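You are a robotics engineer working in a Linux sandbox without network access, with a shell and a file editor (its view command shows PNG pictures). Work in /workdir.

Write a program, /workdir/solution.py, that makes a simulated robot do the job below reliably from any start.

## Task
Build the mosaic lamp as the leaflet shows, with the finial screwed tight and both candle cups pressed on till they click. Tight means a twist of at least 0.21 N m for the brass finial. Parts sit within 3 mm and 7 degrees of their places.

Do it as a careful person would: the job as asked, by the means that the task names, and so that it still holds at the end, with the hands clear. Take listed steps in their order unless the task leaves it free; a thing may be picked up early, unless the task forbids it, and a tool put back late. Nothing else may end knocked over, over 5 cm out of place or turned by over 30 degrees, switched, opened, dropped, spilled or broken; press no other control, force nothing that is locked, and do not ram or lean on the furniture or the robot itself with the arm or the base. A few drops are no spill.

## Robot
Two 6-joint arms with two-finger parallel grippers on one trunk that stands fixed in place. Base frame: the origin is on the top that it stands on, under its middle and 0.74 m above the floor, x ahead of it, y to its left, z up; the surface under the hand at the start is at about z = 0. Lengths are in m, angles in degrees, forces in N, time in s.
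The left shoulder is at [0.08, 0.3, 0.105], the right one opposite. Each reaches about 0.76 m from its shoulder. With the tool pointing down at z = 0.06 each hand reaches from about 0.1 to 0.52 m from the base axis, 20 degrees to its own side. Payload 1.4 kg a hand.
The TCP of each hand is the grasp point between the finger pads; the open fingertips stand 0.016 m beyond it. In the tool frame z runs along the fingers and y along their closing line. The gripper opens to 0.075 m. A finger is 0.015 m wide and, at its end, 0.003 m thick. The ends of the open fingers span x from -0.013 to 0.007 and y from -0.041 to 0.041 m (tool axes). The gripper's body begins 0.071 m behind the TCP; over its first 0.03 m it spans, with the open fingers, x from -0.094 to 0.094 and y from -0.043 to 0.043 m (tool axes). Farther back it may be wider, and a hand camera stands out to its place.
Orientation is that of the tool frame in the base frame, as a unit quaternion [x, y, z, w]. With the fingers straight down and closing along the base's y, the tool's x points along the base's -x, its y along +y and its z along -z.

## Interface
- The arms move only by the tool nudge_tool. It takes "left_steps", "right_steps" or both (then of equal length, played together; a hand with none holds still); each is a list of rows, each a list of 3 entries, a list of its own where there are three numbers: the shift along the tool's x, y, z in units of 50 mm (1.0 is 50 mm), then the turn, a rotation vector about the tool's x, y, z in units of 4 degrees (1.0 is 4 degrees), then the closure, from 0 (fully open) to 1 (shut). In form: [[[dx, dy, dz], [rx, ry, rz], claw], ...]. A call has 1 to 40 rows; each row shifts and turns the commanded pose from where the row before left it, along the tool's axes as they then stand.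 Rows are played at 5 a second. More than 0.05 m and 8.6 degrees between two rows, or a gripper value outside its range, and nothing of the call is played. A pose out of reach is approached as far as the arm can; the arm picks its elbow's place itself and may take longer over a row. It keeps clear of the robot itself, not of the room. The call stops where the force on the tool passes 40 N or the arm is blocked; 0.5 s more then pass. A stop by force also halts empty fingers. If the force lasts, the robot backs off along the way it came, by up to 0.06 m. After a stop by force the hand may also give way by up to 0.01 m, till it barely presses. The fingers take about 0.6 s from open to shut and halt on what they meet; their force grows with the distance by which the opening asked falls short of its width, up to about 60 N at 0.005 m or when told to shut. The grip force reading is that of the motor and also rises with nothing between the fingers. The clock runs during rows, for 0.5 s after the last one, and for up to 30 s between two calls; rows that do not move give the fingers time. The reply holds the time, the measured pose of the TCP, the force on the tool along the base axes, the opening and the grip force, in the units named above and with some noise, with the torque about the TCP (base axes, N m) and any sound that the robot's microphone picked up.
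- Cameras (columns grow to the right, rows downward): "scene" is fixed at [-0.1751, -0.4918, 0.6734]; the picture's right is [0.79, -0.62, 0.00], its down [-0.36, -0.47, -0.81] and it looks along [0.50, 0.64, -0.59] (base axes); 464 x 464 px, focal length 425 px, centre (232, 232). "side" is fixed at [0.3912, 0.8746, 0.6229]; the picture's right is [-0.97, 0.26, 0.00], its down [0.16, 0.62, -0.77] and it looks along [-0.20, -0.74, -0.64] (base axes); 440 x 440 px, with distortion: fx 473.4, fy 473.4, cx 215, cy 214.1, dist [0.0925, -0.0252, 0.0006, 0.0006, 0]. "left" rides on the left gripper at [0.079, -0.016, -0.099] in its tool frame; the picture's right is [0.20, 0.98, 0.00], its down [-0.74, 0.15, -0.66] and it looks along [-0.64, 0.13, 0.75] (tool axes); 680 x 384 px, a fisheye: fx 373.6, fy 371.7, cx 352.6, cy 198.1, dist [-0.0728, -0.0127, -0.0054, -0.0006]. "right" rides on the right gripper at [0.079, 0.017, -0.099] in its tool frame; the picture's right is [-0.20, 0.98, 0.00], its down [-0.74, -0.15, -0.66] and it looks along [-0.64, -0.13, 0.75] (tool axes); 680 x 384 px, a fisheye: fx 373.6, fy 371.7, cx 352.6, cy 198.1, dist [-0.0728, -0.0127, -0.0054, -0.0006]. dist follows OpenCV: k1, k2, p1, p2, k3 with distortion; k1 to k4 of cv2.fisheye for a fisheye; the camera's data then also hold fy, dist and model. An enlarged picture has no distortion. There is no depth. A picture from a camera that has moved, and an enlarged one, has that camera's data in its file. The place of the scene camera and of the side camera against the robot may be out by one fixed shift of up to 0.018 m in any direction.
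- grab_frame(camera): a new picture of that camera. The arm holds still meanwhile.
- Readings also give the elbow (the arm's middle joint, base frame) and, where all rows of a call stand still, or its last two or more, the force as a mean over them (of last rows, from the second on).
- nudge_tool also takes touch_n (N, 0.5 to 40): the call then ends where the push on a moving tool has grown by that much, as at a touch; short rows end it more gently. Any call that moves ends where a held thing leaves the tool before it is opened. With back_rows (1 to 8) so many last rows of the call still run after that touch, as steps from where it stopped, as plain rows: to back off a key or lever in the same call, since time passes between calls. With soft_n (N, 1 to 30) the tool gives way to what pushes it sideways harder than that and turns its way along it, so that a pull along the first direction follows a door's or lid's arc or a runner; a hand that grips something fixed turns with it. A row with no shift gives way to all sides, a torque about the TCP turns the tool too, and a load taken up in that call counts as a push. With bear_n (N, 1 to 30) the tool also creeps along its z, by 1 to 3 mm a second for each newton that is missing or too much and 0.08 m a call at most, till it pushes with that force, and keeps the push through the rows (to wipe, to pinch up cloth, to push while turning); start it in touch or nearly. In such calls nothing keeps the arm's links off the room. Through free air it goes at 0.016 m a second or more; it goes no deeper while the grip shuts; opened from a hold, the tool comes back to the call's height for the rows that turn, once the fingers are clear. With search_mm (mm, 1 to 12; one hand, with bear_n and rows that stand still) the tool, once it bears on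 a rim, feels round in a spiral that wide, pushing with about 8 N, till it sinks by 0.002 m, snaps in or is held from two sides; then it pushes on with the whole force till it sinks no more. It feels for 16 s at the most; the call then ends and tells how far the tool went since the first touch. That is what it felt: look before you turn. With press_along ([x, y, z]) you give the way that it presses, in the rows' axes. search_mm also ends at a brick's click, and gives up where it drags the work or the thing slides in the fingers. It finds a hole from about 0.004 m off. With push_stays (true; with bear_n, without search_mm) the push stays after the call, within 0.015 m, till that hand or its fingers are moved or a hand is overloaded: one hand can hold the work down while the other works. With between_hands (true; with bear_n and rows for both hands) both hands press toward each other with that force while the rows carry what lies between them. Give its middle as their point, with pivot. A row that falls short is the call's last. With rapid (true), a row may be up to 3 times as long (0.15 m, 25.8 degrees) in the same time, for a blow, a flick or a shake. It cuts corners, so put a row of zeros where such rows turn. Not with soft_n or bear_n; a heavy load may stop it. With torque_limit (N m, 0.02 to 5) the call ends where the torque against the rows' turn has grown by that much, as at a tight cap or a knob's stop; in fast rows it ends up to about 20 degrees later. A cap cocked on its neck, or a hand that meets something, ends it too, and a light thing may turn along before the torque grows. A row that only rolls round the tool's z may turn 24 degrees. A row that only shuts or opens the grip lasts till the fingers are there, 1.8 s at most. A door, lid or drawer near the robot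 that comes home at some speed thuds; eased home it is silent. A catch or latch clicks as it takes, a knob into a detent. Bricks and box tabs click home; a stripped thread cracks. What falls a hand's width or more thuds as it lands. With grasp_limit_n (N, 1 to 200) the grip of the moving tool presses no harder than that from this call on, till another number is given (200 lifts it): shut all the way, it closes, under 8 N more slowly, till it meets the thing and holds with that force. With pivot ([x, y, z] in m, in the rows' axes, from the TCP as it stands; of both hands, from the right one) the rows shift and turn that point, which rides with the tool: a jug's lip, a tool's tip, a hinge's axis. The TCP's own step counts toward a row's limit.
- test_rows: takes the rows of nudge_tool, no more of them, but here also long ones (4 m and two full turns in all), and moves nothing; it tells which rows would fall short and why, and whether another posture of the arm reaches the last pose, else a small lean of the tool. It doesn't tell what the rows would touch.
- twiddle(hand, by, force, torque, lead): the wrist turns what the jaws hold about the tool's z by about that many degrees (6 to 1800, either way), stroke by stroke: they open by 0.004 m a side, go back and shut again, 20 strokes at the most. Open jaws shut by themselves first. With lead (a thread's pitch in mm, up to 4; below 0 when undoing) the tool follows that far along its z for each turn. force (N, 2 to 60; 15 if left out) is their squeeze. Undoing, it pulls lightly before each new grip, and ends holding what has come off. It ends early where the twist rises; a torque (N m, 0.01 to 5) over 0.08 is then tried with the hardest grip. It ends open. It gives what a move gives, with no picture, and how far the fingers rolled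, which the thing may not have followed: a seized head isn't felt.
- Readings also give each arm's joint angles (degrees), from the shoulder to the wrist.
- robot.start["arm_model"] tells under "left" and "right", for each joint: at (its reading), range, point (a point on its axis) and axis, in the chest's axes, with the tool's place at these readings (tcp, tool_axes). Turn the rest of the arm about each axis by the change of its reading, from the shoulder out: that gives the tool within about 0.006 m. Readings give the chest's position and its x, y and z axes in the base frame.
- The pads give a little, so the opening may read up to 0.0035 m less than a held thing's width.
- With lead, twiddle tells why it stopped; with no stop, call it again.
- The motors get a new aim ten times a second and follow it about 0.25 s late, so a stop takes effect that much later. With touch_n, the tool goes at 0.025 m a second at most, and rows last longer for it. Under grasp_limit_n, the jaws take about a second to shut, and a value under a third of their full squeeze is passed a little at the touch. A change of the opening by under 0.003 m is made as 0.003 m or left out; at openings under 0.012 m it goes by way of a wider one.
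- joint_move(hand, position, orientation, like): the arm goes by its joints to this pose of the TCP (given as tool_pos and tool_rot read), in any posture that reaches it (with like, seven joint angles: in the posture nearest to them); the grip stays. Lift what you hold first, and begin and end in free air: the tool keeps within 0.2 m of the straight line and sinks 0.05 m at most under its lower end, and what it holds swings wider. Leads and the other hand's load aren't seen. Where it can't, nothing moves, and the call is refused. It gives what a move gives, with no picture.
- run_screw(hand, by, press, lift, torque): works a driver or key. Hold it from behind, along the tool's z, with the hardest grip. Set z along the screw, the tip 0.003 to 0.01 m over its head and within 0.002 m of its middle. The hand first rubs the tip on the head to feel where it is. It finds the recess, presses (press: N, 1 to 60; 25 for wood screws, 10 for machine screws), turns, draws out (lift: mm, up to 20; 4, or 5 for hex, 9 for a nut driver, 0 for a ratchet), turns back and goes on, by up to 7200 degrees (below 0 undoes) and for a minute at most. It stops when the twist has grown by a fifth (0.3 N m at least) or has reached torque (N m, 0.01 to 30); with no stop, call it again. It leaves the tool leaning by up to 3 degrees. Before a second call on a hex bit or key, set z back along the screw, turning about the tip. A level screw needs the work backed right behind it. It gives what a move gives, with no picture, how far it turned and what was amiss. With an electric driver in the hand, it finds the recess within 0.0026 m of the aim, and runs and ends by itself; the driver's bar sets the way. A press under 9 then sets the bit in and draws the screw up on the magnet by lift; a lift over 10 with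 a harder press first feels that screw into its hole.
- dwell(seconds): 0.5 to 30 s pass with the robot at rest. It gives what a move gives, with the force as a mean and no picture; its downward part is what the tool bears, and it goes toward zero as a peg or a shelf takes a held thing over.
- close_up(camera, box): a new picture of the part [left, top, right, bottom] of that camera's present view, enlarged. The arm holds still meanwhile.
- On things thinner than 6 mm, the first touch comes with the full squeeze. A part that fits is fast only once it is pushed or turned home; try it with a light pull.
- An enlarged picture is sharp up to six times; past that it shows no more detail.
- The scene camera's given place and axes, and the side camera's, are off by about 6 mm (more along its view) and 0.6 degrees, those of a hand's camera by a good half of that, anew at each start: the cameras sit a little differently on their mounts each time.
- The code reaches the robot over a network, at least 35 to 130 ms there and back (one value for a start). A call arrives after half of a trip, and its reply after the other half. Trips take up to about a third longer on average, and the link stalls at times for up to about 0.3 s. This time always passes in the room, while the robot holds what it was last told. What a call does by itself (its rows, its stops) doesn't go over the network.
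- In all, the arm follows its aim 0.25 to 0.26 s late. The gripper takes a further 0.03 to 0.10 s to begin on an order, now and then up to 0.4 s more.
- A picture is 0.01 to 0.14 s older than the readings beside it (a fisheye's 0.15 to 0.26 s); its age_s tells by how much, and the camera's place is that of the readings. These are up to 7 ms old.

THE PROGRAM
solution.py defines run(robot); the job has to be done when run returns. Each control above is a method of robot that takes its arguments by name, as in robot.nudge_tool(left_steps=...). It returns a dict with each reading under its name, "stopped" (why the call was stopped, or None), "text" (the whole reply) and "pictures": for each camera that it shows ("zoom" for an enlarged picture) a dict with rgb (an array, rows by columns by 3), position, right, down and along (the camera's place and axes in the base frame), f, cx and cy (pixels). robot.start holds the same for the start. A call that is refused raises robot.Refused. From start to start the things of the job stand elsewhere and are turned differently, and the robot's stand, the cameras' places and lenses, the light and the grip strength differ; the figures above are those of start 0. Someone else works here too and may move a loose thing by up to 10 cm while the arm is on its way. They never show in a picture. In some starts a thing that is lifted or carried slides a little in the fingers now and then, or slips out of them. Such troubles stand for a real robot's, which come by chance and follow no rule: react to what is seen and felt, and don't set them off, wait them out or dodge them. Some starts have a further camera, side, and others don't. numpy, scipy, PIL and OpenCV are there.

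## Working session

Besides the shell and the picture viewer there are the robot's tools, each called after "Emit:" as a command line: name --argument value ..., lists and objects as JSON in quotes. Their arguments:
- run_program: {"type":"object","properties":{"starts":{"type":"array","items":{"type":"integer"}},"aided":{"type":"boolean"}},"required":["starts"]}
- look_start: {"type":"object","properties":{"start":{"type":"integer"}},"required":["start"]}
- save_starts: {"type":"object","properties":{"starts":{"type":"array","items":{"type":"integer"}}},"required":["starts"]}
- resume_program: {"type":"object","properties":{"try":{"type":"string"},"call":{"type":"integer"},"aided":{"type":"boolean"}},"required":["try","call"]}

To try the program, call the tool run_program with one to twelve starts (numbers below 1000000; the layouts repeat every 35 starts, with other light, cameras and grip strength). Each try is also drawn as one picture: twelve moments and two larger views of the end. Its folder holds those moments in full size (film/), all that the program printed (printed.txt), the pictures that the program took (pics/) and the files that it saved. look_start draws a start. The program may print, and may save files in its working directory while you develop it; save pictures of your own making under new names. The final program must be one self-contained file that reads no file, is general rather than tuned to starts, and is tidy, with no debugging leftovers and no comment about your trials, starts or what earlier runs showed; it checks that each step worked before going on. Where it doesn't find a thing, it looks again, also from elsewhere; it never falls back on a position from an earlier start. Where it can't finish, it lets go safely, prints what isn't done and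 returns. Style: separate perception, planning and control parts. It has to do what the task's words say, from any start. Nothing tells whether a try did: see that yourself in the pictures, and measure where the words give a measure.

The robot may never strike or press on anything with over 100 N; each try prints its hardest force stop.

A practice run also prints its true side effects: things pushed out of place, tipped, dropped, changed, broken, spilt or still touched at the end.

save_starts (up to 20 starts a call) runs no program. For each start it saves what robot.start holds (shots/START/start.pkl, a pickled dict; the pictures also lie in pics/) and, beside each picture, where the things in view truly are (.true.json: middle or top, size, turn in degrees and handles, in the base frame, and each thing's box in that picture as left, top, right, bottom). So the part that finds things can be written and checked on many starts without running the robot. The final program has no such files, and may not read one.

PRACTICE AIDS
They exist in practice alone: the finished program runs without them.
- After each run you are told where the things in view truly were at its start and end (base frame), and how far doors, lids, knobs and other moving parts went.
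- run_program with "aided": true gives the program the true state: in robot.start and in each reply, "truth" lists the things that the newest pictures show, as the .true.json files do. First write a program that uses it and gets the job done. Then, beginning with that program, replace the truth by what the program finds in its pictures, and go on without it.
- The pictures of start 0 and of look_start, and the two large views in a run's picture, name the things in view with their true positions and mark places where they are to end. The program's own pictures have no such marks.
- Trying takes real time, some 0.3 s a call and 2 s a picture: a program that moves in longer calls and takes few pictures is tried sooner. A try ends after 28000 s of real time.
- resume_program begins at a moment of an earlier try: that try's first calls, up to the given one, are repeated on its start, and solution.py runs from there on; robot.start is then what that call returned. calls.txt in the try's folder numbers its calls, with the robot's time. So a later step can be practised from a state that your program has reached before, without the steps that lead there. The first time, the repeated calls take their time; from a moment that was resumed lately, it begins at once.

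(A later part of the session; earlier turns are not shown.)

```bash
cd /workdir && cat src/31_search.py src/38_scene.py
```

```text
# ======================================================================================
# Perception: searching a picture for parts
# ======================================================================================

SEARCH_CELL = 0.03
COLOUR_OF = {"blue bead": "blue", "red bead": "red", "candle": "white", "shade": "blue"}


def spots_near(camera, distance):
    """The middles of the table's cells that lie within a distance of a camera."""
    spots = np.array(list(product(np.arange(0.06, 0.56, SEARCH_CELL),
                                  np.arange(-0.72, 0.73, SEARCH_CELL), [0])))
    return spots[np.linalg.norm(spots - camera[:3, 3], axis=1) < distance]


def colour_mask(picture, colour):
    red, green, blue = np.moveaxis(cv2.blur(picture.rgb, (3, 3)) + np.float32(6), 2, 0)
    return {"brass": (blue < 0.62 * green) & (red > 0.85 * green) & (red < 2.2 * green),
            "blue": (blue > 1.3 * red) & (blue > 1.05 * green),
            "red": (red > 1.8 * green) & (red > 1.8 * blue),
            "white": (green > 70) & (blue > 0.66 * red) & (red > 0.8 * green)}[colour]


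def outline_match(picture, camera, shape, at, placings):
    """How well edges back the outline that a shape has at a pose, for placings near that."""
    edges = shape.edges(apply(inverse(at), camera[:3, 3]), 90)
    seen = inverse(camera) @ placings
    points, along = (np.einsum("kij,nj->nki", seen[:, :3, :3], edges[:, i:i + 3]) for i in (0, 3))
    pixels = picture.project(points + seen[:, :3, 3])
    ahead = picture.project(points + seen[:, :3, 3] + MM * along) - pixels
    strength = picture.edge_strength(pixels, unit(ahead[..., ::-1] * [1, -1]), 1.5)
    return (strength / (strength + 0.6)).mean(0)


def matches(picture, camera, kind, spots, stances):
    """Poses of a part's core near the spots, in each of the stances, with how well they match
    the picture in colour and outline; the best first."""
    core, back, found = Shape(SHAPES[kind].solids[0]), inverse(camera), []
    mask = colour_mask(picture, COLOUR_OF.get(kind, "brass")).astype(np.float32)
    probes = core.middle + 0.75 * (thinned(core.hull, 23) - core.middle)
    share = 0.6 if kind == "candle" else 0.35
    steps = np.arange(-SEARCH_CELL / 2, SEARCH_CELL / 2, 2 * MM)
    cell = np.array(list(product(steps, steps, [0])))
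    in_view = picture.shows(apply(back, spots + core.middle), -20)
    for spot, stance in product(spots[in_view], stances):
        pixels = picture.project(apply(back, (spot + cell)[:, None] + apply(stance, probes)))
        hits = cv2.remap(mask, pixels.astype(np.float32), None, cv2.INTER_NEAREST)
        coloured = hits.mean(1) > share
        if coloured.any():
            placings = np.tile(stance, (coloured.sum(), 1, 1))
            placings[:, :3, 3] += spot + cell[coloured]
            match = outline_match(picture, camera, core, moved(stance, spot), placings)
            found.append((match.max(), placings[match.argmax()]))
    return [at for match, at in sorted(found, key=lambda entry: -entry[0]) if match > 0.22]


def apart(poses, point, spacing, most):
    """The first few poses in which a point of a shape lies apart from where it did before."""
    taken = []
    for at in poses:
        if all(length(apply(at, point) - apply(other, point)) > spacing for other in taken):
            taken.append(at)
        if len(taken) == most:
            break
    return taken


def likely_places(picture, camera, kind, spots, is_vacant):
    """The likeliest upright poses of a part near the given spots."""
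    def whole_match(at):
        return outline_match(picture, camera, shape, at, at[None])[0]

    shape = SHAPES[kind]
    radius, turns = shape.solids[0].radius, np.arange(0, shape.turn_period or DEG, 3 * DEG)
    vacant = (at for at in matches(picture, camera, kind, spots, [np.eye(4)])
              if is_vacant(at[:3, 3], radius))
    poses = [max((moved(at, 0, yaw * UP) for yaw in turns), key=whole_match)
             for at in apart(vacant, shape.middle, 1.6 * radius, 10)]
    return sorted(poses, key=whole_match, reverse=True)[:3]


def fit_fingers(picture, hand, opening):
    """Fits the tool's pose in its own camera's frame, by the fingers' outline."""
    shape, mount = gripper_shape(opening), CAMERA_MOUNT[hand]
    across, along = np.arange(-7, 7.1, 0.7) * MM, np.arange(-14, 14.1, 1.4) * MM
    placings = np.array([pose(mount[:3, :3] @ shift) for shift in product(across, across, along)])
    match = outline_match(picture, mount, shape, np.eye(4), placings)
    return fit_shape(picture, shape, inverse(mount) @ placings[match.argmax()],
                     covariance(5 * MM, 0.3 * DEG))


# ======================================================================================
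# Perception: where the parts are
# ======================================================================================

TRAY_FLOOR = 4 * MM
BEARINGS = np.arange(0, 360, 30) * DEG
CLEAR_SCORE, SURE_SCORE, GOOD_SCORE, FAINT_SCORE = 0.78, 0.53, 0.42, 0.3
STANDING_TILT = 6 * DEG
FIT_REACH = 0.025         # a part that may be farther off than this has to be searched for
GRIP_SIGMAS = np.array([0.9 * MM, 0.4 * MM, 0.9 * MM, 0.6 * DEG, 1.5 * DEG, 1.0 * DEG])


@dataclass(eq=False)
class Part:
    kind: str
    mark: Mark = None         # None while the part is in a hand or its place is not known
    home: Mark = None         # where it was first seen
    last_place: np.ndarray = None
    built_in: bool = False

    @property
    def shape(self):
        return SHAPES[self.kind]

    @property
    def floor(self):
        return 0.0 if self.kind == "foot" else TRAY_FLOOR


@dataclass(eq=False)
class Look:
    """A picture, its view, and the shapes of the hand and its load in the camera's frame."""
    picture: Picture
    view: View
    hand_shapes: list
    sighted: set = field(default_factory=set)


def bettered(fit, others):
    """The best of a fit and others; a sure fit yields only to one that is clearly better."""
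    other = best_of(others)
    if fit and other and fit.score > max(SURE_SCORE, other.score - 0.06):
        return fit
    return best_of((fit, other))


class Scene:
    """Keeps the parts' places up to date from the looks that it is given."""

    def __init__(self, kinds):
        self.estimate = Estimate()
        self.parts = [Part(kind, built_in=kind == "foot") for kind in kinds]
        self.foot = self.parts[kinds.index("foot")]
        self.work_area = []       # points between which nothing but the parts stands
        self.obstacles = []       # points at which the fingers met something unknown
        self.stem_yaw, self.is_stem_measured = 0.0, False

    def known(self):
        return [part for part in self.parts if part.mark]

    def place(self, part):
        return self.estimate.place(part.mark)

    def on_table(self):
        return [part for part in self.known() if part.shape.lowest(self.place(part)) < 0.022]

    def assume(self, part, at, across, height, tilt):
        """Starts a part's place afresh from a guess and its sigmas."""
        yaw = 5 * DEG if part.shape.turn_period or tilt_of(at) > STANDING_TILT else 1e-4
        part.mark = self.estimate.new_mark(at, [across, across, height, tilt, tilt, yaw])

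    def screens(self, look, part, seen):
        """All that may hide some of a part with this pose in the camera's frame."""
        def cone(shape, at):
            rays = unit(apply(at, shape.hull))
            middle = unit(rays.mean(0))
            return middle, np.arccos((rays @ middle).min())

        back, found = inverse(self.estimate.camera(look.view)), list(look.hand_shapes)
        middle, width = cone(part.shape, seen)
        for other in self.known():
            at = back @ self.place(other)
            other_middle, other_width = cone(other.shape, at)
            if other is not part and middle @ other_middle > np.cos(width + other_width):
                found.append((other.shape, at))
        return found

    def doubt(self, look, part):
        """How far aside a known part may be from where a look is expected to show it."""
        return 2.5 * np.sqrt(np.trace(self.estimate.expect(look.view, part.mark)[1][:2, :2]))

    def is_lost(self, look, part):
        return not part.mark or self.doubt(look, part) > FIT_REACH

    def is_wanted(self, look, part):
        """Whether a look is to be searched for a part: for one whose place is not known, or
        for the only one of a kind while the arm is too little calibrated to find it again.
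        The finial has to wait till the bracket, whose pads look like it, is accounted for."""
        if part.kind == "finial" and any(
                other.kind == "bracket" and not other.built_in and self.is_lost(look, other)
                for other in self.parts):
            return False
        is_single = sum(other.kind == part.kind for other in self.parts) == 1
        return self.is_lost(look, part) if is_single else not part.mark

    def fit(self, look, part, least_seen, slack=0.0, guess=None):
        """Fits a part near where it is expected; None if too little of it would be in view."""
        expected, spread = self.estimate.expect(look.view, part.mark)
        guess = expected if guess is None else guess
        if look.picture.shows(apply(guess, part.shape.hull)).mean() < 0.8 * least_seen:
            return None
        reach = min(self.doubt(look, part), FIT_REACH) + slack
        spread = 3 * spread + covariance(MM + slack / 2, 0.3 * DEG)
        fit = fit_shape(look.picture, part.shape, guess, spread,
                        self.screens(look, part, guess), reach)
        if fit: dev_fit(look, part.kind, fit, self.estimate.surprise(look.view, part.mark, fit))  #DEV
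        return fit if fit and fit.seen > least_seen else None

    def keep(self, look, part, fit):
        self.estimate.add(look.view, part.mark, fit)
        look.sighted.add(part)
        part.last_place = self.place(part)[:3, 3]

    def calibrate(self, look):
        """Refines the estimate by the parts that the look shows where they are expected."""
        def coverage(part):
            seen = self.estimate.predict(look.view, part.mark)[0]
            return look.picture.shows(apply(seen, part.shape.hull), 20).mean() - length(seen[:3, 3])

        for part in sorted(set(self.known()) - look.sighted, key=coverage, reverse=True):
            if self.is_lost(look, part):
                continue
            fit = self.fit(look, part, 0.3 if part.built_in else 0.5)
            if (fit and fit.score > GOOD_SCORE
                    and self.estimate.surprise(look.view, part.mark, fit) < 5):
                self.keep(look, part, fit)

    def calibrate_fingers(self, look, opening):
        fit = fit_fingers(look.picture, look.view.hand, opening)
        if fit: dev_fit(look, "fingers", fit, self.estimate.surprise(look.view, None, fit))  #DEV
        if fit and fit.score > 0.6:
            self.estimate.add(look.view, None, fit)

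    def follow(self, look, part, slack):
        """Finds a part that may have shifted by up to slack; tells whether it did."""
        fit = self.fit(look, part, 0.08, slack)
        if fit and fit.score < CLEAR_SCORE:
            expected = self.estimate.predict(look.view, part.mark)[0]
            fit = bettered(fit, (self.fit(look, part, 0.08, slack, guess)
                                 for guess in other_guesses(part.shape, expected, slack)))
        if not fit or fit.score < GOOD_SCORE:
            return False
        if self.estimate.surprise(look.view, part.mark, fit) > 4.5:
            self.assume(part, self.place(part), 0.01, 2 * MM, 0.5 * DEG)
        self.keep(look, part, fit)
        return True

    def fit_anew(self, look, part, at, reach):
        """Fits a part near a pose in the room that this very view has suggested."""
        seen = inverse(self.estimate.camera(look.view)) @ at
        spread = covariance(4 * MM, DEG)
        spread[3:, 3:] += np.outer(seen[:3, 2], seen[:3, 2]) * (5 * DEG) ** 2
        screens = self.screens(look, part, seen)
        fit = fit_shape(look.picture, part.shape, seen, spread, screens, reach)  #DEV
        if fit: dev_fit(look, "new " + part.kind, fit, 0)  #DEV
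        return fit  #DEV
        return fit_shape(look.picture, part.shape, seen, spread, screens, reach)

    def candidates(self, look, part):
        """Poses at which a look seems to show the part standing, the likeliest first."""
        def is_vacant(point, radius):
            return all(self.gap(other, point, radius) > margin for other, margin in margins.items())

        margins = {other: self.doubt(look, other) * (1 if other.kind == part.kind else -1)
                   for other in self.on_table() if other is not part}
        camera, shape = self.estimate.camera(look.view), part.shape
        spots = spots_near(camera, 0.48) + UP * part.floor
        fits = [self.fit_anew(look, part, camera @ inverse(likely) @ at, 3 * MM)
                for likely in self.estimate.likely_cameras(look.view)
                for at in likely_places(look.picture, likely, part.kind, spots, is_vacant)]
        fits = [fit for fit in fits if fit and fit.score > FAINT_SCORE
                and fit.seen > (0.6 if part is self.foot else 0.8)]
        return apart((camera @ fit.pose for fit in sorted(fits, key=lambda fit: -fit.score)),
                     shape.middle, shape.solids[0].radius, 2)

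    def confirm(self, look, part, at, height):
        """Takes a candidate for the part if a close look bears it out; height is its z's sigma."""
        fit, before = self.fit_anew(look, part, at, 2 * MM), part.mark
        if not fit or fit.score < (GOOD_SCORE if part is self.foot else SURE_SCORE):
            return False
        if not part.mark:
            upright = pose([*at[:2, 3], part.floor], UP * yaw_of(at))
            self.assume(part, upright, 0.05, height, 0.1 * DEG)
        dev_say("confirm", part.kind, bool(before), fit.score, self.estimate.surprise(look.view, part.mark, fit), at[:3, 3] / MM)  #DEV
        if self.estimate.surprise(look.view, part.mark, fit) > 6:
            part.mark = before
            return False
        part.home = part.home or part.mark
        self.keep(look, part, fit)
        return True

    def fallen_places(self, look, part):
        """Points at which a look seems to show the part lying, the likeliest first."""
        camera, shape = self.estimate.camera(look.view), part.shape
        others = self.on_table()
        poses = matches(look.picture, camera, part.kind, spots_near(camera, 0.36) + UP * part.floor,
                        [shape.lying(90 * DEG, bearing) for bearing in BEARINGS])
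        vacant = (at for at in poses if all(
            self.gap(other, apply(at, shape.middle), 0.7 * shape.radius) > 0 for other in others))
        return [apply(at, shape.middle)
                for at in apart(vacant, shape.middle, 1.6 * shape.radius, 3)]

    def fit_freely(self, look, part, at, rounds):
        """Fits a part near a pose in the room, leaving it free to tilt."""
        fit, seen = None, inverse(self.estimate.camera(look.view)) @ at
        screens, spread = self.screens(look, part, seen), covariance(4 * MM, 10 * DEG)
        for reach in 8 * MM / 2 ** np.arange(rounds):
            fit = fit_shape(look.picture, part.shape, seen, spread, screens, reach)
            seen = fit.pose if fit else seen
        return fit

    def fallen_poses(self, look, part, point):
        """The poses in which a part may lie at a point, to judge by a close-up."""
        def strongest(poses, rounds, most):
            fits = sorted(filter(None, (self.fit_freely(look, part, at, rounds) for at in poses)),
                          key=lambda fit: -fit.score)[:most]
            if rounds > 1 and fits: dev_fit(look, "fallen " + part.kind, fits[0], 0)  #DEV
            return {fit.score: self.estimate.camera(look.view) @ fit.pose for fit in fits}

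        guesses = [moved(part.shape.lying(*angles), [*point[:2], part.floor])
                   for angles in [(0, 0), *product(np.arange(30, 121, 30) * DEG, BEARINGS)]]
        found = strongest(strongest(guesses, 1, 8).values(), 4, 3)
        return [at for score, at in found.items() if score > SURE_SCORE]

    def settle(self, looks, part, poses):
        """Gives a part that one of the poses, or of their reverses, which the looks bear out
        best; in doubt the more upright one.  It takes two looks that agree."""
        def backing(guess):
            evidence = sum(fit.evidence for fit in fits[guess] if fit)
            return evidence * (1 - 0.04 * tilt_of(guesses[guess]))

        reverse = pose(UP * part.shape.solids[0].top, (0, np.pi, 0))
        guesses = poses + [at @ reverse for at in poses]
        fits = [[self.fit_freely(look, part, guess, 3) for look in looks] for guess in guesses]
        good = [(look, fit) for look, fit in zip(looks, fits[max(range(len(fits)), key=backing)])
                if fit and fit.score > SURE_SCORE and fit.seen > 0.4]
        dev_say("settle", [(round(tilt_of(g) / DEG), round(backing(i))) for i, g in enumerate(guesses)], [round(fit.score, 2) for _, fit in good])  #DEV
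        if len(good) > 1:
            look, fit = max(good, key=lambda pair: pair[1].evidence)
            at = self.estimate.camera(look.view) @ fit.pose
            if tilt_of(at) < STANDING_TILT:
                self.assume(part, part.shape.standing(at), 3 * MM, 3 * MM, 0.5 * DEG)
            else:
                turn = part.shape.lying(tilt_of(at), np.arctan2(at[1, 2], at[0, 2]))[:3, :3]
                self.assume(part, pose(at[:3, 3], turn), 3 * MM, 3 * MM, 3 * DEG)
            if sum(self.follow(look, part, 2 * MM) for look, _ in good) < 2:
                part.mark = None

    def measure_stem(self, look):
        """How clearly a look shows the square stem, as a score, and how the stem is turned."""
        foot, camera = self.place(self.foot), self.estimate.camera(look.view)
        upright, shoulder = camera[2, :3], apply(foot, UP * SHOULDER_HEIGHT)
        spread = covariance(2 * MM, 0.3 * DEG)
        spread[3:, 3:] += np.outer(upright, upright) * (10 * DEG) ** 2
        screens = self.screens(look, self.foot, inverse(camera) @ foot)
        best = best_of(fit_shape(look.picture, SHOULDER, inverse(camera) @ pose(shoulder, UP * yaw),
                                 spread, screens, 2 * MM) for yaw in np.arange(0, 90, 7.5) * DEG)
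        if best: dev_fit(look, "stem", best, 0); dev_say("stem", wrap(yaw_of(camera @ best.pose), 90 * DEG) / DEG, best.score, "bearing", np.arctan2(*(camera[:3, 3] - shoulder)[1::-1]) / DEG)  #DEV
        return (best.score, wrap(yaw_of(camera @ best.pose), 90 * DEG)) if best else (0.0, 0.0)

    def gap(self, part, point, radius):
        """By how much something round that stood at a point would stay clear of a part."""
        return min(length((apply(self.place(part), solid.origin + part.shape.middle) - point)[:2])
                   - 0.8 * (radius + solid.radius)
                   for solid in part.shape.solids if isinstance(solid, Lathe))

    def free_spots(self, part):
        """Poses at which parts have stood, and that now have room for this one."""
        owners = [part] if part.shape.turn_period else self.parts
        spots = [self.estimate.place(owner.home) for owner in owners if owner.home]
        radius = part.shape.solids[0].radius
        return [spot for spot in spots
                if all(self.gap(other, spot[:3, 3], radius) > 0 for other in self.on_table())]

    def measure_grip(self, look, part, grip):
        """The pose of a held part in the tool's frame, given the last known one, from which
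        it may have slid down or swung round the fingers' line.  None if it isn't seen."""
        def fit_from(guess):
            for reach in (6 * MM, 0, 0):
                fit = fit_shape(look.picture, part.shape, guess, covariance(3 * MM, 4 * DEG),
                                look.hand_shapes[:1], reach)
                guess = fit.pose if fit else guess
            return fit

        tool = inverse(self.estimate.mount(look.view.hand))
        fit = fit_from(tool @ grip)
        if not fit or fit.score < CLEAR_SCORE:
            swung = (pose(PAD_MIDDLE, (0, swing * DEG, 0)) @ pose(-PAD_MIDDLE) @ grip
                     for swing in (-20, -10, 0, 10, 20))
            guesses = [tool @ guess @ pose(-UP * slide * MM)
                       for guess, slide in product(swung, (0, 8))]
            guesses += other_guesses(part.shape, tool @ grip, 2.5 * MM)
            fit = bettered(fit, map(fit_from, guesses))
        if fit: dev_fit(look, "held " + part.kind, fit, 0)  #DEV
        if not fit or fit.score < GOOD_SCORE:
            return None
        axes = block_diag(tool[:3, :3], tool[:3, :3]) * GRIP_SIGMAS
        seen, surprise = fit.blend(tool @ grip, axes @ axes.T)
        dev_say("raw grip", difference(inverse(tool) @ fit.pose, grip) * DEV_UNITS, fit.score, float(surprise))  #DEV
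        if surprise > 3.5:
            seen = fit.blend(tool @ grip, surprise ** 2 * axes @ axes.T)[0]
        return inverse(tool) @ seen
```

```bash
cd /workdir && cat src/80_job.py
```

```text
# ======================================================================================
# The job
# ======================================================================================

ATTEMPTS = 8
BRACKET_LEAD = 0.6 * DEG      # tightening the finial drags the bracket round by about this


class Job:
    def __init__(self, robot):
        self.scene = Scene(KINDS)
        reply = robot.dwell(seconds=1.0)
        self.arms = {hand: Arm(robot, hand, self.scene.estimate, reply) for hand in HANDS}
        self.arm = self.arms["left"]      # the arm at work; the other one keeps out of its way
        self.tried = []                   # the tool poses of all grasps so far
        self.missed = set()               # parts that have been searched for in vain
        self.trusted = {self.scene.foot}  # parts that need not show while one is put on them

    # ---- getting about ----

    def go(self, hand, joints):
        """Brings an arm to a posture over whatever is in the way, the other arm parked."""
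        for other in self.arms.values():
            if other.hand != hand:
                self.park(other)
        self.arm = self.arms[hand]
        self.travel(self.arm, joints)

    def travel(self, arm, joints):
        load = apply(arm.grip, arm.part.shape.hull) if arm.part else None
        route = Room(self.scene).route(arm.hand, arm.aim, joints, Body(arm.opening, load))
        if route is None:
            dev_say("NOWAY", arm.hand, arm.aim / DEG, joints / DEG)  #DEV
            raise NoWay(f"the {arm.hand} arm has no free way")
        arm.view, arm.trim = None, arm.trim / 2
        arm.follow(route, 0.025 if arm.part else 0.04)

    def park(self, arm):
        if abs(arm.aim - posture(arm.hand, PARKED)).max() > 3 * DEG:
            self.travel(arm, posture(arm.hand, PARKED))

    def hover(self, hand, tool, height=0.0):
        joints = self.scene.estimate.joints(hand, moved(tool, UP * height))
        if joint_room(joints) < -DEG:
            raise Trouble(f"a pose is out of the {hand} arm's reach")
        self.go(hand, joints)

    def tour(self, outlooks):
        """Goes to those hands' postures that there is a free way to, giving the arm at each."""
        for hand, joints in outlooks:
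            if not self.arms[hand].clears_body(self.scene.estimate.tool(hand, joints), 0):
                continue
            try:
                self.go(hand, joints)
            except NoWay:
                continue
            yield self.arm

    # ---- finding the parts ----

    def scan(self, parts, height):
        """Looks for parts from where the arm is, checking each find in a close-up."""
        scene, look = self.scene, self.arm.look()
        scene.calibrate(look)
        missing = set()
        for part in sorted(parts, key=lambda part: -part.shape.radius):
            if part.kind in missing or not scene.is_wanted(look, part):
                continue
            if not any(scene.confirm(self.arm.look(apply(at, part.shape.hull)), part, at, height)
                       for at in scene.candidates(look, part)):
                missing.add(part.kind)
        return look

    def survey(self):
        """Looks the table over with both hands, finding the parts and calibrating the arms."""
        scene, looks = self.scene, []
        for hand in HANDS:
            outlooks = [(hand, posture(hand, degrees)) for degrees in SURVEY]
            for number, arm in enumerate(self.tour(outlooks)):
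                if number < 3:
                    scene.calibrate_fingers(arm.look(), arm.opening)
                looks.append(self.scan(scene.parts, 0.5 * MM))
        for look in looks:
            scene.calibrate(look)
        for part in scene.known():
            if sum(part in look.sighted for look in looks) < 2:
                part.mark = part.home = None
        scene.work_area = [scene.place(part)[:3, 3] for part in scene.known()]
        dev_scene(self)  #DEV
        for part in scene.parts:
            if not part.mark:
                self.search(part)

    def search(self, part):
        """Looks for a part from where the arm is, and then from all over."""
        scene, part.mark = self.scene, None
        may_have_fallen = part.home and part is not scene.foot and not part.shape.turn_period
        outlooks = plan_search(Room(scene), self.arm.hand, part.last_place)
        for _ in chain([self.arm], self.tour(outlooks)):
            look = self.scan([part], 3 * MM)
            if may_have_fallen:
                self.examine(look, part)
            if part.mark and self.is_real(part):
                scene.work_area.append(scene.place(part)[:3, 3])
                dev_say("found", part.kind, apply(scene.place(part), part.shape.middle) / MM, tilt_of(scene.place(part)) / DEG, dev_truth(part.kind, scene.place(part)))  #DEV
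                return
            part.mark = None
        failure = DeadEnd if part in self.missed else Trouble
        self.missed.add(part)
        raise failure(f"the {part.kind} is nowhere to be seen")

    def examine(self, look, part):
        """Where a look seems to show a part, makes out from several sides how it stands or lies."""
        scene, shape = self.scene, part.shape
        points = [apply(scene.place(part), shape.middle)] if part.mark else []
        around, part.mark = SIDES * np.hypot(shape.radius, shape.height / 2), None
        for point in points or scene.fallen_places(look, part):
            if poses := scene.fallen_poses(self.arm.look(point + around), part, point):
                point = apply(poses[0], shape.middle)
                scene.obstacles.append(point + around)
                looks = list(self.close_ups(point + around))
                scene.obstacles.pop()
                poses += [at for look in looks[1:] for at in scene.fallen_poses(look, part, point)]
                return scene.settle(looks, part, poses)

    def is_real(self, part):
        """Checks from elsewhere that a find beyond the other parts is not a mere drawing."""
        room, at = Room(self.scene), self.scene.place(part)
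        return room.contains(at[:3, 3]) or any(
            self.scene.follow(arm.look(apply(at, part.shape.hull)), part, 2 * MM)
            for arm in self.tour(islice(plan_views(room, at[:3, 3], WIDE_VIEW), 2)))

    def close_ups(self, points):
        """Gives close-ups of points: from where the arm is if it sees them, then from elsewhere."""
        if self.arm.sees(points):
            yield self.arm.look(points)
        for arm in self.tour(plan_views(Room(self.scene), points.mean(0), CLOSE_VIEW)):
            self.scene.calibrate(arm.look())
            yield arm.look(points)

    def find_lamp(self):
        """Finds the foot anew, and with it all that is built on it."""
        self.scene.is_stem_measured = False
        self.search(self.scene.foot)
        for step in STEPS:
            if self.scene.parts[step.part].built_in:
                self.assume_seated(step, 2 * MM, MM, 0.5 * DEG)

    def assume_seated(self, step, *sigmas):
        """Starts a built-in part's place afresh from that of its base; its turn stays."""
        part = self.scene.parts[step.part]
        seat = pose(self.target(step)[:3, 3], UP * yaw_of(self.scene.place(part)))
        self.scene.assume(part, seat, *sigmas)

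    def measure_stem(self):
        """Finds how the square stem is turned, as the mean of what several looks show."""
        shoulder = self.scene.place(self.scene.foot) @ pose(UP * SHOULDER_HEIGHT)
        looks = self.close_ups(apply(shoulder, SHOULDER.solids[0].hull))
        scores, yaws = np.reshape([self.scene.measure_stem(look) for look in looks], (-1, 2)).T
        if scores.max(initial=0) < GOOD_SCORE:
            raise Trouble("the square stem is not to be made out")
        self.scene.stem_yaw = np.angle(scores ** 8 @ np.exp(4j * yaws)) / 4
        self.scene.is_stem_measured = True

    def target(self, step):
        """The upright pose in which a step's part is to rest."""
        base = self.scene.place(self.scene.parts[step.base])
        return pose(apply(base, np.array([step.x, 0, step.entry]) * MM) - UP * step.rise,
                    UP * (self.scene.stem_yaw + 90 * DEG + BRACKET_LEAD))

    # ---- taking a part ----

    def take(self, part, plan, height):
        """Grasps a part as planned, after a last look from a height above."""
        scene, expected, hold = self.scene, self.scene.place(part), plan.hold
        self.tried.append(plan.pick)
        self.hover(plan.hand, plan.pick, height)
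        arm = self.arm
        if not scene.follow(arm.look(apply(expected, part.shape.hull)), part, 4 * MM):
            part.mark = None
            raise Trouble(f"the {part.kind} is not where it was")
        tool, arm.hold = scene.place(part) @ inverse(expected) @ plan.pick, hold
        arm.open(hold.opening)
        arm.sink(moved(tool, UP * 4 * MM), 2)
        arm.glide(tool, 3 * MM)
        if height_over(arm, tool) > 2.5 * MM:
            arm.glide(moved(tool, -UP * 3 * MM), 3 * MM)
        if height_over(arm, tool) > 4 * MM:
            scene.obstacles.append(beside_fingertips(tool, arm.opening))
            raise Trouble(f"the fingers met something beside the {part.kind}")
        arm.shut(hold.force)
        grip, part.mark = inverse(arm.tool) @ scene.place(part), None
        dev_say("shut", arm.opening, difference(arm.tool, tool) * DEV_UNITS)  #DEV
        if not max(hold.width - 7, 0.5) < arm.opening / MM < hold.width + 3:
            raise Trouble(f"the fingers did not close on the {part.kind}")
        grip[1, 3] = hold.aside * MM
        arm.part, arm.grip = part, grip

    def choose(self, part, hold, source, lift, target, rise):
        """The best plan (see plan_transfers) that the robot can follow, if possible with a
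        grasp unlike those tried before; None if there is none."""
        def was_tried(plan):
            return any(length(difference(plan.pick, tool) / ([0.015] * 3 + [15 * DEG] * 3)) < 1
                       for tool in self.tried)

        plans = plan_transfers(Room(self.scene, part), part.kind, hold, source, lift, target, rise)
        return next((plan for plan in sorted(plans, key=was_tried)
                     if self.arms[plan.hand].clears_body(plan.pick, lift)), None)

    def take_anyhow(self, part, height, *holds):
        """Grasps a part by the first hold that works, with no regard to where it goes."""
        at = self.scene.place(part)
        for hold in holds:
            if plan := self.choose(part, hold, at, height, at, height):
                dev_say("anyhow", part.kind, *plan.dbg)  #DEV
                return self.take(part, plan, height)
        raise Trouble(f"no hand can reach the {part.kind}")

    def plan(self, step, source):
        part, target = self.scene.parts[step.part], self.target(step)
        return self.choose(part, HOLDS[part.kind], source, PICK_HOVER, target, step.hover)

    def set_aside(self, step):
        """Sets the held part down where a part has stood, and from where it can be built in."""
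        scene, arm, part = self.scene, self.arm, self.arm.part
        spots = plan_setting_down(Room(scene), arm.hand, part.shape, arm.grip, arm.hold.opening,
                                  scene.free_spots(part))
        if not spots:
            raise Trouble(f"there is no room to set the {part.kind} down")
        spot = next((at for at in spots if self.plan(step, part.shape.standing(at))), spots[0])
        dev_say("aside", spot[:3, 3] / MM, tilt_of(spot) / DEG)  #DEV
        self.hover(arm.hand, spot @ inverse(arm.grip), SET_HOVER)
        arm.sink(moved(spot, UP * 0.012), 2)
        lower(arm, moved(spot, -UP * 2 * MM))
        scene.assume(part, part.shape.standing(arm.pose), 2 * MM, 1.5 * MM, 0.3 * DEG)
        part.last_place = spot[:3, 3]
        self.let_go(PICK_HOVER)

    def fetch(self, step):
        """Brings a step's part from the table to above its place, changing grip if need be."""
        scene, part = self.scene, self.scene.parts[step.part]
        for _ in range(4):
            if plan := self.plan(step, scene.place(part)):
                break
            was_lying = tilt_of(scene.place(part)) > STANDING_TILT
            self.take_anyhow(part, PICK_HOVER, *makeshift_holds(part.kind))
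            self.arm.rise(PICK_HOVER)
            self.set_aside(step)
            if was_lying:
                self.search(part)
        else:
            raise Trouble(f"no hand can bring the {part.kind} to its place")
        dev_say("plan", part.kind, *plan.dbg)  #DEV
        self.take(part, plan, PICK_HOVER)
        self.arm.rise(PICK_HOVER)
        self.hover(plan.hand, plan.place, step.hover)

    # ---- putting it in its place ----

    def line_up(self, step):
        """Looks at the held part above its base, to learn just where the two are."""
        scene, arm, part = self.scene, self.arm, self.arm.part
        base = scene.parts[step.base]
        before = self.target(step)  #DEV
        if base.kind == "bracket":
            self.assume_seated(step.base_step, 0.5 * MM, 0.4 * MM, 0.2 * DEG)
        overview = arm.look()
        scene.calibrate(overview)
        look = arm.look(np.vstack([apply(at, part.shape.solids[0].hull)
                                   for at in (arm.pose, self.target(step))]))
        for each in (overview, look) if part.kind == "bracket" else (look,):
            if (grip := scene.measure_grip(each, part, arm.grip)) is not None:
                dev_say("grip", difference(grip, arm.grip) * DEV_UNITS, "opening", arm.opening)  #DEV
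                arm.grip = grip
        if grip is None:
            raise Trouble(f"the {part.kind} does not sit in the fingers as it should")
        scene.follow(look, base, MM)
        dev_say("base", base in look.sighted, [p.kind for p in overview.sighted if p.built_in], (self.target(step) - before)[:3, 3] / MM, "from foot", (self.target(step) - scene.place(scene.foot))[:3, 3] / MM)  #DEV
        sighted = overview.sighted | look.sighted
        if base not in sighted | self.trusted or not any(seen.built_in for seen in sighted):
            raise Trouble(f"the {base.kind} is not where it was")

    def seat(self, step):
        """The step's target, turned as nearly like the held part as its shape allows."""
        target, held = self.target(step), self.arm.pose
        period = self.arm.part.shape.turn_period
        turn = wrap(yaw_of(target) - yaw_of(held), period) if period else 0
        return pose(target[:3, 3], UP * (yaw_of(held) + turn))

    def join(self, step):
        """Brings the held part home, from above its place or from part of the way."""
        arm, kind = self.arm, self.arm.part.kind
        if height_over(arm, self.target(step)) > step.rise + 5 * MM:
            self.line_up(step)
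            arm.sink(moved(self.seat(step), UP * (step.rise + 3 * MM)), 4)
            dev_say("above", difference(arm.pose, moved(self.seat(step), UP * (step.rise + 3 * MM))) * DEV_UNITS)  #DEV
        seat, arm.heard = self.seat(step), ""
        slide_on(arm, moved(seat, UP * LOOSE_HEIGHT.get(kind, 0)))
        if kind == "cup":
            press_home(arm, seat)
        elif kind == "finial":
            screwing = Screwing(arm, seat, turning_range(
                Room(self.scene), arm.hand, seat, arm.grip, step.rise, arm.hold.opening))
            screwing.run_down()
            screwing.tighten()

    def let_go(self, rise):
        """Opens the fingers and draws the hand straight up."""
        if self.arm.part:
            self.arm.release()
        self.arm.rise(rise)
        self.arm.open(OPEN)

    def find_on_lamp(self, step, height=0.0, sigma=4 * MM):
        """Looks for a step's part about this high over its seat; a second look follows
        where the first one leaves a doubt.  Tells whether it rests in its place."""
        scene, part = self.scene, self.scene.parts[step.part]
        guess, sightings = moved(self.target(step), UP * height), 0
        scene.assume(part, guess, 1.2 * MM, sigma, 3 * DEG)
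        for look in self.close_ups(apply(guess, part.shape.hull)):
            sightings += scene.follow(look, part, 2 * MM)
            scene.calibrate(look)
            dev_say("placed", sightings, difference(scene.place(part), self.target(step)) * DEV_UNITS, dev_truth(part.kind, guess))  #DEV
            if sightings == 2 or sightings and self.is_seated(step):
                break
        if not sightings:
            part.mark = None
        return self.is_seated(step)

    def is_seated(self, step):
        part = self.scene.parts[step.part]
        if not part.mark:
            return False
        at = inverse(self.target(step)) @ self.scene.place(part)
        return length(at[:2, 3]) < 4 * MM and abs(at[2, 3]) < 2.8 * MM and tilt_of(at) < 4.5 * DEG

    def leave(self, step):
        """Lets go of the part on the lamp; tells whether it rests in its place."""
        height = height_over(self.arm, self.target(step))
        self.let_go(step.hover - height)
        if height > 2 * SEATED:
            return self.find_on_lamp(step, height)
        return self.find_on_lamp(step, sigma=MM)

    def true_up(self, step):
        """Turns the bracket to the middle of its play on the square stem."""
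        part = self.scene.parts[step.part]
        for _ in range(2):
            skew = wrap(yaw_of(self.scene.place(part)) - yaw_of(self.target(step)), np.pi)
            if abs(skew) > 1.3 * DEG:
                self.take_anyhow(part, step.hover, HOLDS[part.kind])
                self.arm.glide(under_part(self.arm, self.seat(step)))
                if not self.leave(step):
                    raise Trouble(f"the {part.kind} did not stay in its place")

    # ---- a step as a whole ----

    def build(self, step):
        """One attempt at a step, from wherever its part is now."""
        scene, part = self.scene, self.scene.parts[step.part]
        if not scene.foot.mark:
            self.find_lamp()
        if not self.arm.part:
            if self.is_seated(step) and part.kind != "finial":
                return
            if part.kind == "bracket" and not scene.is_stem_measured:
                self.measure_stem()
            if not part.mark:
                self.search(part)
            if part in scene.on_table():
                self.fetch(step)
            else:
                height = max(step.hover - (scene.place(part) - self.target(step))[2, 3], SET_HOVER)
                self.take_anyhow(part, height, HOLDS[part.kind])
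                draw_off(self.arm, height)
        self.join(step)
        if not self.leave(step):
            raise Trouble(f"the {part.kind} does not rest in its place")
        if part.kind == "bracket":
            self.true_up(step)

    def recover(self, step, afresh):
        """Gets clear after a failed attempt.  With afresh, a held part goes back on the table."""
        arm, part = self.arm, self.scene.parts[step.part]
        offset = (arm.pose - self.target(step))[:3, 3] if self.scene.foot.mark else np.ones(3)
        is_over_lamp = length(offset[:2]) < 0.03
        if arm.part and arm.closure < 1:
            arm.release()
        if not arm.part:
            if arm.closure:
                arm.open(arm.hold.opening)
                self.let_go(step.hover + arm.hold.pinch * MM - offset[2]
                            if is_over_lamp else PICK_HOVER)
            if (is_over_lamp or afresh) and self.scene.foot.mark and not part.mark:
                self.find_on_lamp(step)
        elif is_over_lamp and not draw_off(arm, step.hover - offset[2]):
            self.leave(step)
        elif afresh or not is_over_lamp:
            self.set_aside(step)
            self.search(part)
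            self.find_lamp()
            if step.base_step:
                self.recheck(step.base_step)

    def recheck(self, step):
        """Makes sure that an earlier step still holds, and does it again if it doesn't."""
        part = self.scene.parts[step.part]
        part.built_in = self.find_on_lamp(step)
        if not part.built_in:
            self.carry_out(step)
        self.trusted.add(part)

    def carry_out(self, step):
        for attempt in range(ATTEMPTS):
            try:
                if attempt:
                    self.recover(step, afresh=attempt % 2 == 0)
                self.build(step)
                self.scene.parts[step.part].built_in = True
                return
            except Trouble as trouble:
                print(f"Attempt {attempt + 1} at the {KINDS[step.part]} failed: {trouble}.")
                dev_say("TROUBLE", trouble, dev_truth(KINDS[step.part], self.arm.tool))  #DEV
        self.recover(step, afresh=True)
        raise DeadEnd(f"the {KINDS[step.part]} cannot be built in")

    def withdraw(self):
        """Brings the hands clear; what is still held is first set down where it is."""
        if self.arm.part:
            lower(self.arm, moved(self.arm.pose, -UP * self.arm.pose[2, 3]))
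            self.let_go(PICK_HOVER)
        for arm in self.arms.values():
            self.park(arm)


def run(robot):
    job = Job(robot)
    try:
        job.survey()
        for step in STEPS:
            dev_checkpoint(job, step)  #DEV
            job.carry_out(step)
        print("The lamp is built.")
    except (Trouble, DeadEnd) as trouble:
        missing = ", ".join(part.kind for part in job.scene.parts if not part.built_in)
        print(f"Stopped, as {trouble}.  Not built in: {missing}.")
    try:
        job.withdraw()
    except Trouble as trouble:
        print(f"The hands are not parked, as {trouble}.")
```

```bash
cd /workdir && cat dev/fits.py dev/ed.py dev/say.sh && cat src/60_control.py
```

```text
"""fits.py out RUN call[,call...] [RUN calls ...] : pictures with logged fits"""
import sys; exec(open('/workdir/dev/lib.py').read())
import os
def shot(run,n,L={},marks=True):
    L[run]=log_of(run)
    f=L[run]['pic'][n]; im=cv2.imread(f); k=0
    for e in L[run]['ev']:
        if e[0]=='fit' and e[1]==n:
            if marks:
                for a,b in zip(e[6],e[7]): cv2.circle(im,tuple((a*16).astype(int)),14,(0,255,0) if b>.35 else (255,0,255),-1,cv2.LINE_AA,4)
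            k+=1; cv2.putText(im,f'{n} {e[2]} {e[3]:.2f} {e[4]:.2f} {e[5]:.1f}',(4,16*k),0,.5,(0,0,0),3); cv2.putText(im,f'{n} {e[2]} {e[3]:.2f} {e[4]:.2f} {e[5]:.1f}',(4,16*k),0,.5,(255,255,255),1)
    return im
def sheet(ims,out,H=420,W=1700):
    ims=[cv2.resize(i,(int(i.shape[1]*H/i.shape[0]),H),interpolation=cv2.INTER_AREA) for i in ims]; rows=[[]]
    for i in ims:
        if sum(j.shape[1] for j in rows[-1])+i.shape[1]>W: rows.append([])
        rows[-1].append(i)
    rows=[np.hstack(r) for r in rows]; w=max(r.shape[1] for r in rows)
    cv2.imwrite(out,np.vstack([np.pad(r,((0,0),(0,w-r.shape[1]),(0,0))) for r in rows]))
if __name__=='__main__' and sys.argv[0].endswith('fits.py'):
    a=sys.argv[2:]; sheet([shot(r,int(n),marks=not os.environ.get('PLAIN')) for r,ns in zip(a[::2],a[1::2]) for n in ns.split(',')],sys.argv[1],int(os.environ.get('H',420)))

def sub(f,a,b,n=1):
    s=open('/workdir/src/'+f).read(); assert s.count(a)>=1,(f,a); open('/workdir/src/'+f,'w').write(s.replace(a,b) if n==0 else s.replace(a,b,n))
def between(f,a,b,new):
    s=open('/workdir/src/'+f).read(); i=s.index(a); j=s.index(b,i) if b else len(s); open('/workdir/src/'+f,'w').write(s[:i]+new+s[j:])
#!/bin/bash
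# say.sh RUN [grep -v pattern]
grep -v "^ ${2:+\|$2}" /workdir/runs/$1/say.txt | sed 's/  */ /g; s/, /,/g; s/\[ /[/g; s/ \]/]/g; s/\. / /g; s/\.\]/]/g; s/ [0-9]*s\]/]/' | cut -c1-200
# ======================================================================================
# Control: one arm
# ======================================================================================

class Trouble(Exception):
    """Something did not go as planned."""


class NoWay(Trouble):
    """An arm cannot get to where it was to go, and has not set out."""


class DeadEnd(Exception):
    """The job cannot be finished."""


class Arm:
    """Moves one arm by true poses.  `pose` is that of the held part, or else of the tool."""
    FRICTION_LAG = np.array([0.15, 0.2, 0.2, 0.12, 0.22, 0.2]) * DEG
    STIFFNESS = np.array([80.0, 80, 80, 10, 10, 10])

    def __init__(self, robot, hand, estimate, reply):
        self.robot, self.hand, self.estimate = robot, hand, estimate
        self.lens = Picture(robot.start["pictures"][hand])
        self.heard = ""
        self.note(reply)
        self.command, self.aim = tool_pose(hand, self.joints), self.joints
        self.trim, self.trend = np.zeros(6), np.zeros(6)
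        self.closure = 0.0
        self.part, self.hold, self.grip = None, None, np.eye(4)
        self.view, self.frame, self.has_moved = None, None, True

    def call(self, control, **arguments):
        try:
            return getattr(self.robot, control)(**arguments)
        except self.robot.Refused as refusal:
            raise Trouble(f"the robot refused a call: {refusal}") from refusal

    def note(self, reply):
        """Takes in a reply's readings; the tool's pose refines the coarser joint angles."""
        read = {key[len(self.hand) + 1:]: value for key, value in reply.items()
                if key.startswith(self.hand + "_")}
        signs = [-1, 1, 1, 1, 1, 1] if self.hand == "left" else [1, 1, 1, 1, -1, -1]
        joints = (np.delete(read["joint angles"], 2) - [0, 0, 90, 90, 90, 0]) * signs * DEG
        tool = pose(read["tool_pos"], Rotation.from_quat(read["tool_rot"]).as_matrix())
        weights = np.array([5, 5, 5, 0.7, 0.7, 0.7])
        self.joints = joints + np.linalg.lstsq(
            np.vstack([weights[:, None] * jacobian(self.hand, joints), np.eye(6)]),
            np.r_[weights * difference(tool, tool_pose(self.hand, joints)), np.zeros(6)])[0]
        self.opening = read["opening"]
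        self.force, self.moment = np.array(read["contact_force"]), np.array(read["moment"])
        self.heard += reply["text"]

    @property
    def tool(self):
        return self.estimate.tool(self.hand, self.joints, self.view)

    @property
    def pose(self):
        return self.tool @ self.grip

    def reaches(self, goal):
        joints = self.estimate.joints(self.hand, goal @ inverse(self.grip), self.view)
        return joint_room(joints) > -1.5 * DEG

    def joints_at(self, goal):
        if not self.reaches(goal):
            raise Trouble(f"a pose is out of the {self.hand} arm's reach")
        return self.estimate.joints(self.hand, goal @ inverse(self.grip), self.view)

    def rows_through(self, poses, longest=1.0):
        """Rows that take the commanded pose through these poses, each with the pose that it
        leads to.  The robot takes a row to the nearest 0.1 mm and 0.01 degrees."""
        command = self.command
        for goal in poses:
            pieces = np.inf
            while pieces > 1:
                shift, turn = difference(inverse(command) @ goal, np.eye(4)).reshape(2, 3)
                pieces = 1 + max(length(shift) / 0.049, length(turn) / (8.5 * DEG)) // longest
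                shift, degrees = (shift / pieces).round(4), (turn / pieces / DEG).round(2)
                command = command @ pose(shift, degrees * DEG)
                yield [(shift / 0.05).tolist(), (degrees / 4).tolist(), self.closure], command

    def clears_body(self, tool, height):
        """Whether the hand can come down to a pose from this height above it and keep clear
        of the robot's own body, with a little to spare."""
        inward = (ARM_BASE[self.hand] - tool[:3, 3]) * [1, 1, 0]
        if length(inward) > 0.24:
            return True
        down = [self.estimate.joints(self.hand, moved(tool, 6 * MM * unit(inward) + UP * lift))
                for lift in np.linspace(height, -2 * MM, 4)]
        path = [*np.linspace(self.aim, down[0], 5)[1:-1], *down]
        rows = [row for row, _ in self.rows_through([tool_pose(self.hand, q) for q in path], 100)]
        return "body" not in self.call("test_rows", **{self.hand + "_steps": rows})["text"]

    def play(self, path, pushes=None, **options):
        """Sends a row for each set of joint angles, allowing for friction and for the push
        (force and torque at `pose`) that each row is to exert.  Tells whether all rows ran."""
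        commands, self.has_moved = [], True
        for joints, push in zip(path, np.zeros((len(path), 6)) if pushes is None else pushes):
            self.trend = np.clip(self.trend + (joints - self.aim) / (0.2 * DEG), -1, 1)
            self.aim = joints
            reach = lever(tool_pose(self.hand, joints)[:3, :3] @ self.grip[:3, 3])
            strain = push @ reach @ jacobian(self.hand, joints) / self.STIFFNESS
            joints = joints + self.trim + self.FRICTION_LAG * self.trend + strain
            commands.append(tool_pose(self.hand, np.clip(joints, JOINT_LOW, JOINT_HIGH)))
        rows = self.rows_through(commands)
        while batch := list(islice(rows, 40)):
            options[self.hand + "_steps"] = [row for row, _ in batch]
            reply = self.call("nudge_tool", **options)
            self.note(reply)
            self.command = batch[-1][1]
            dev_move(self, reply)  #DEV
            if reply["stopped"] or "out of reach" in reply["text"]:
                self.command, self.aim = tool_pose(self.hand, self.joints), self.joints
                if self.part and "left the tool" in reply["text"]:
                    self.part.last_place = self.pose[:3, 3]
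                    self.part, self.grip = None, np.eye(4)
                    raise Trouble("the part slipped out of the fingers")
                return False
        return True

    def follow(self, waypoints, stride):
        """Goes through joint waypoints by up to `stride` a row, starting and ending gently."""
        dense = np.vstack([np.linspace(a, b, 20) for a, b in pairwise([self.aim, *waypoints])])
        tools = [tool_pose(self.hand, joints) for joints in dense]
        steps = np.array([difference(a, b) for a, b in zip(tools, tools[:1] + tools)])
        rows = np.cumsum(np.maximum(np.linalg.norm(steps[:, :3], axis=1) / stride,
                                    np.linalg.norm(steps[:, 3:], axis=1) / (7.3 * DEG)))
        paces = np.r_[0.4, np.ones(max(int(np.ceil(rows[-1] - 1.1)), 0)), 0.5, 0.2]
        marks = np.cumsum(paces) / paces.sum() * rows[-1]
        if not self.play(np.array([np.interp(marks, rows, angles) for angles in dense.T]).T):
            raise Trouble(f"the {self.hand} arm was stopped on its way")

    def glide(self, goal, stride=0.012):
        """Goes straight to a pose."""
        start = self.estimate.tool(self.hand, self.aim, self.view) @ self.grip
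        way = difference(goal, start)
        self.follow([self.joints_at(moved(start, share * way[:3], share * way[3:]))
                     for share in np.linspace(0.1, 1, 10)], stride)

    def rise(self, height):
        """Goes straight up, by this height or as far as the arm can."""
        for lift in np.arange(height, 0, -5 * MM):
            goal = moved(self.pose, UP * lift)
            if self.reaches(goal):
                return self.glide(goal)

    def sink(self, goal, steps):
        """Comes down to a pose in free air by small steps, making up what the soft joints lack."""
        for height in np.arange(steps)[::-1] * 3 * MM:
            self.glide(moved(goal, UP * height))
            self.trim = np.clip(self.trim + 0.5 * (self.aim - self.joints), -2 * DEG, 2 * DEG)

    def rest(self):
        """Waits till the arm stands still."""
        for _ in range(4):
            before = self.joints
            self.play([self.aim])
            if abs(self.joints - before).max() < 0.12 * DEG:
                break

    def open(self, opening):
        self.closure = 1 - opening / OPEN
        self.play([self.aim] * 2)

    def release(self):
        self.part, self.grip = None, np.eye(4)
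        self.open(self.hold.opening)

    def shut(self, force):
        self.closure = 1.0
        self.play([self.aim] * 3, grasp_limit_n=force)

    def sees(self, points):
        """Whether the points are near the camera and in its view."""
        seen = apply(inverse(self.tool @ self.estimate.mount(self.hand)), points)
        return self.lens.shows(seen).mean() > 0.7 and length(seen.mean(0)) < 0.3

    def look(self, points=None):
        """Takes a picture; given points in the room, an enlarged one of them where that helps."""
        if self.has_moved:
            self.rest()
            self.frame = None
            self.view, self.has_moved = self.estimate.new_view(self.hand, self.joints), False
        box = None if points is None else self.lens.box_round(
            apply(inverse(self.estimate.camera(self.view)), points))
        if box:
            data = self.call("close_up", camera=self.hand, box=box)["pictures"]["zoom"]
        else:
            self.frame = self.frame or self.call("grab_frame", camera=self.hand)
            data = self.frame["pictures"][self.hand]
        tool = inverse(self.estimate.mount(self.hand))
        shapes = [(gripper_shape(self.opening), tool)]
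        if self.part:
            shapes.append((self.part.shape, tool @ self.grip))
        return Look(Picture(data), self.view, shapes)
```

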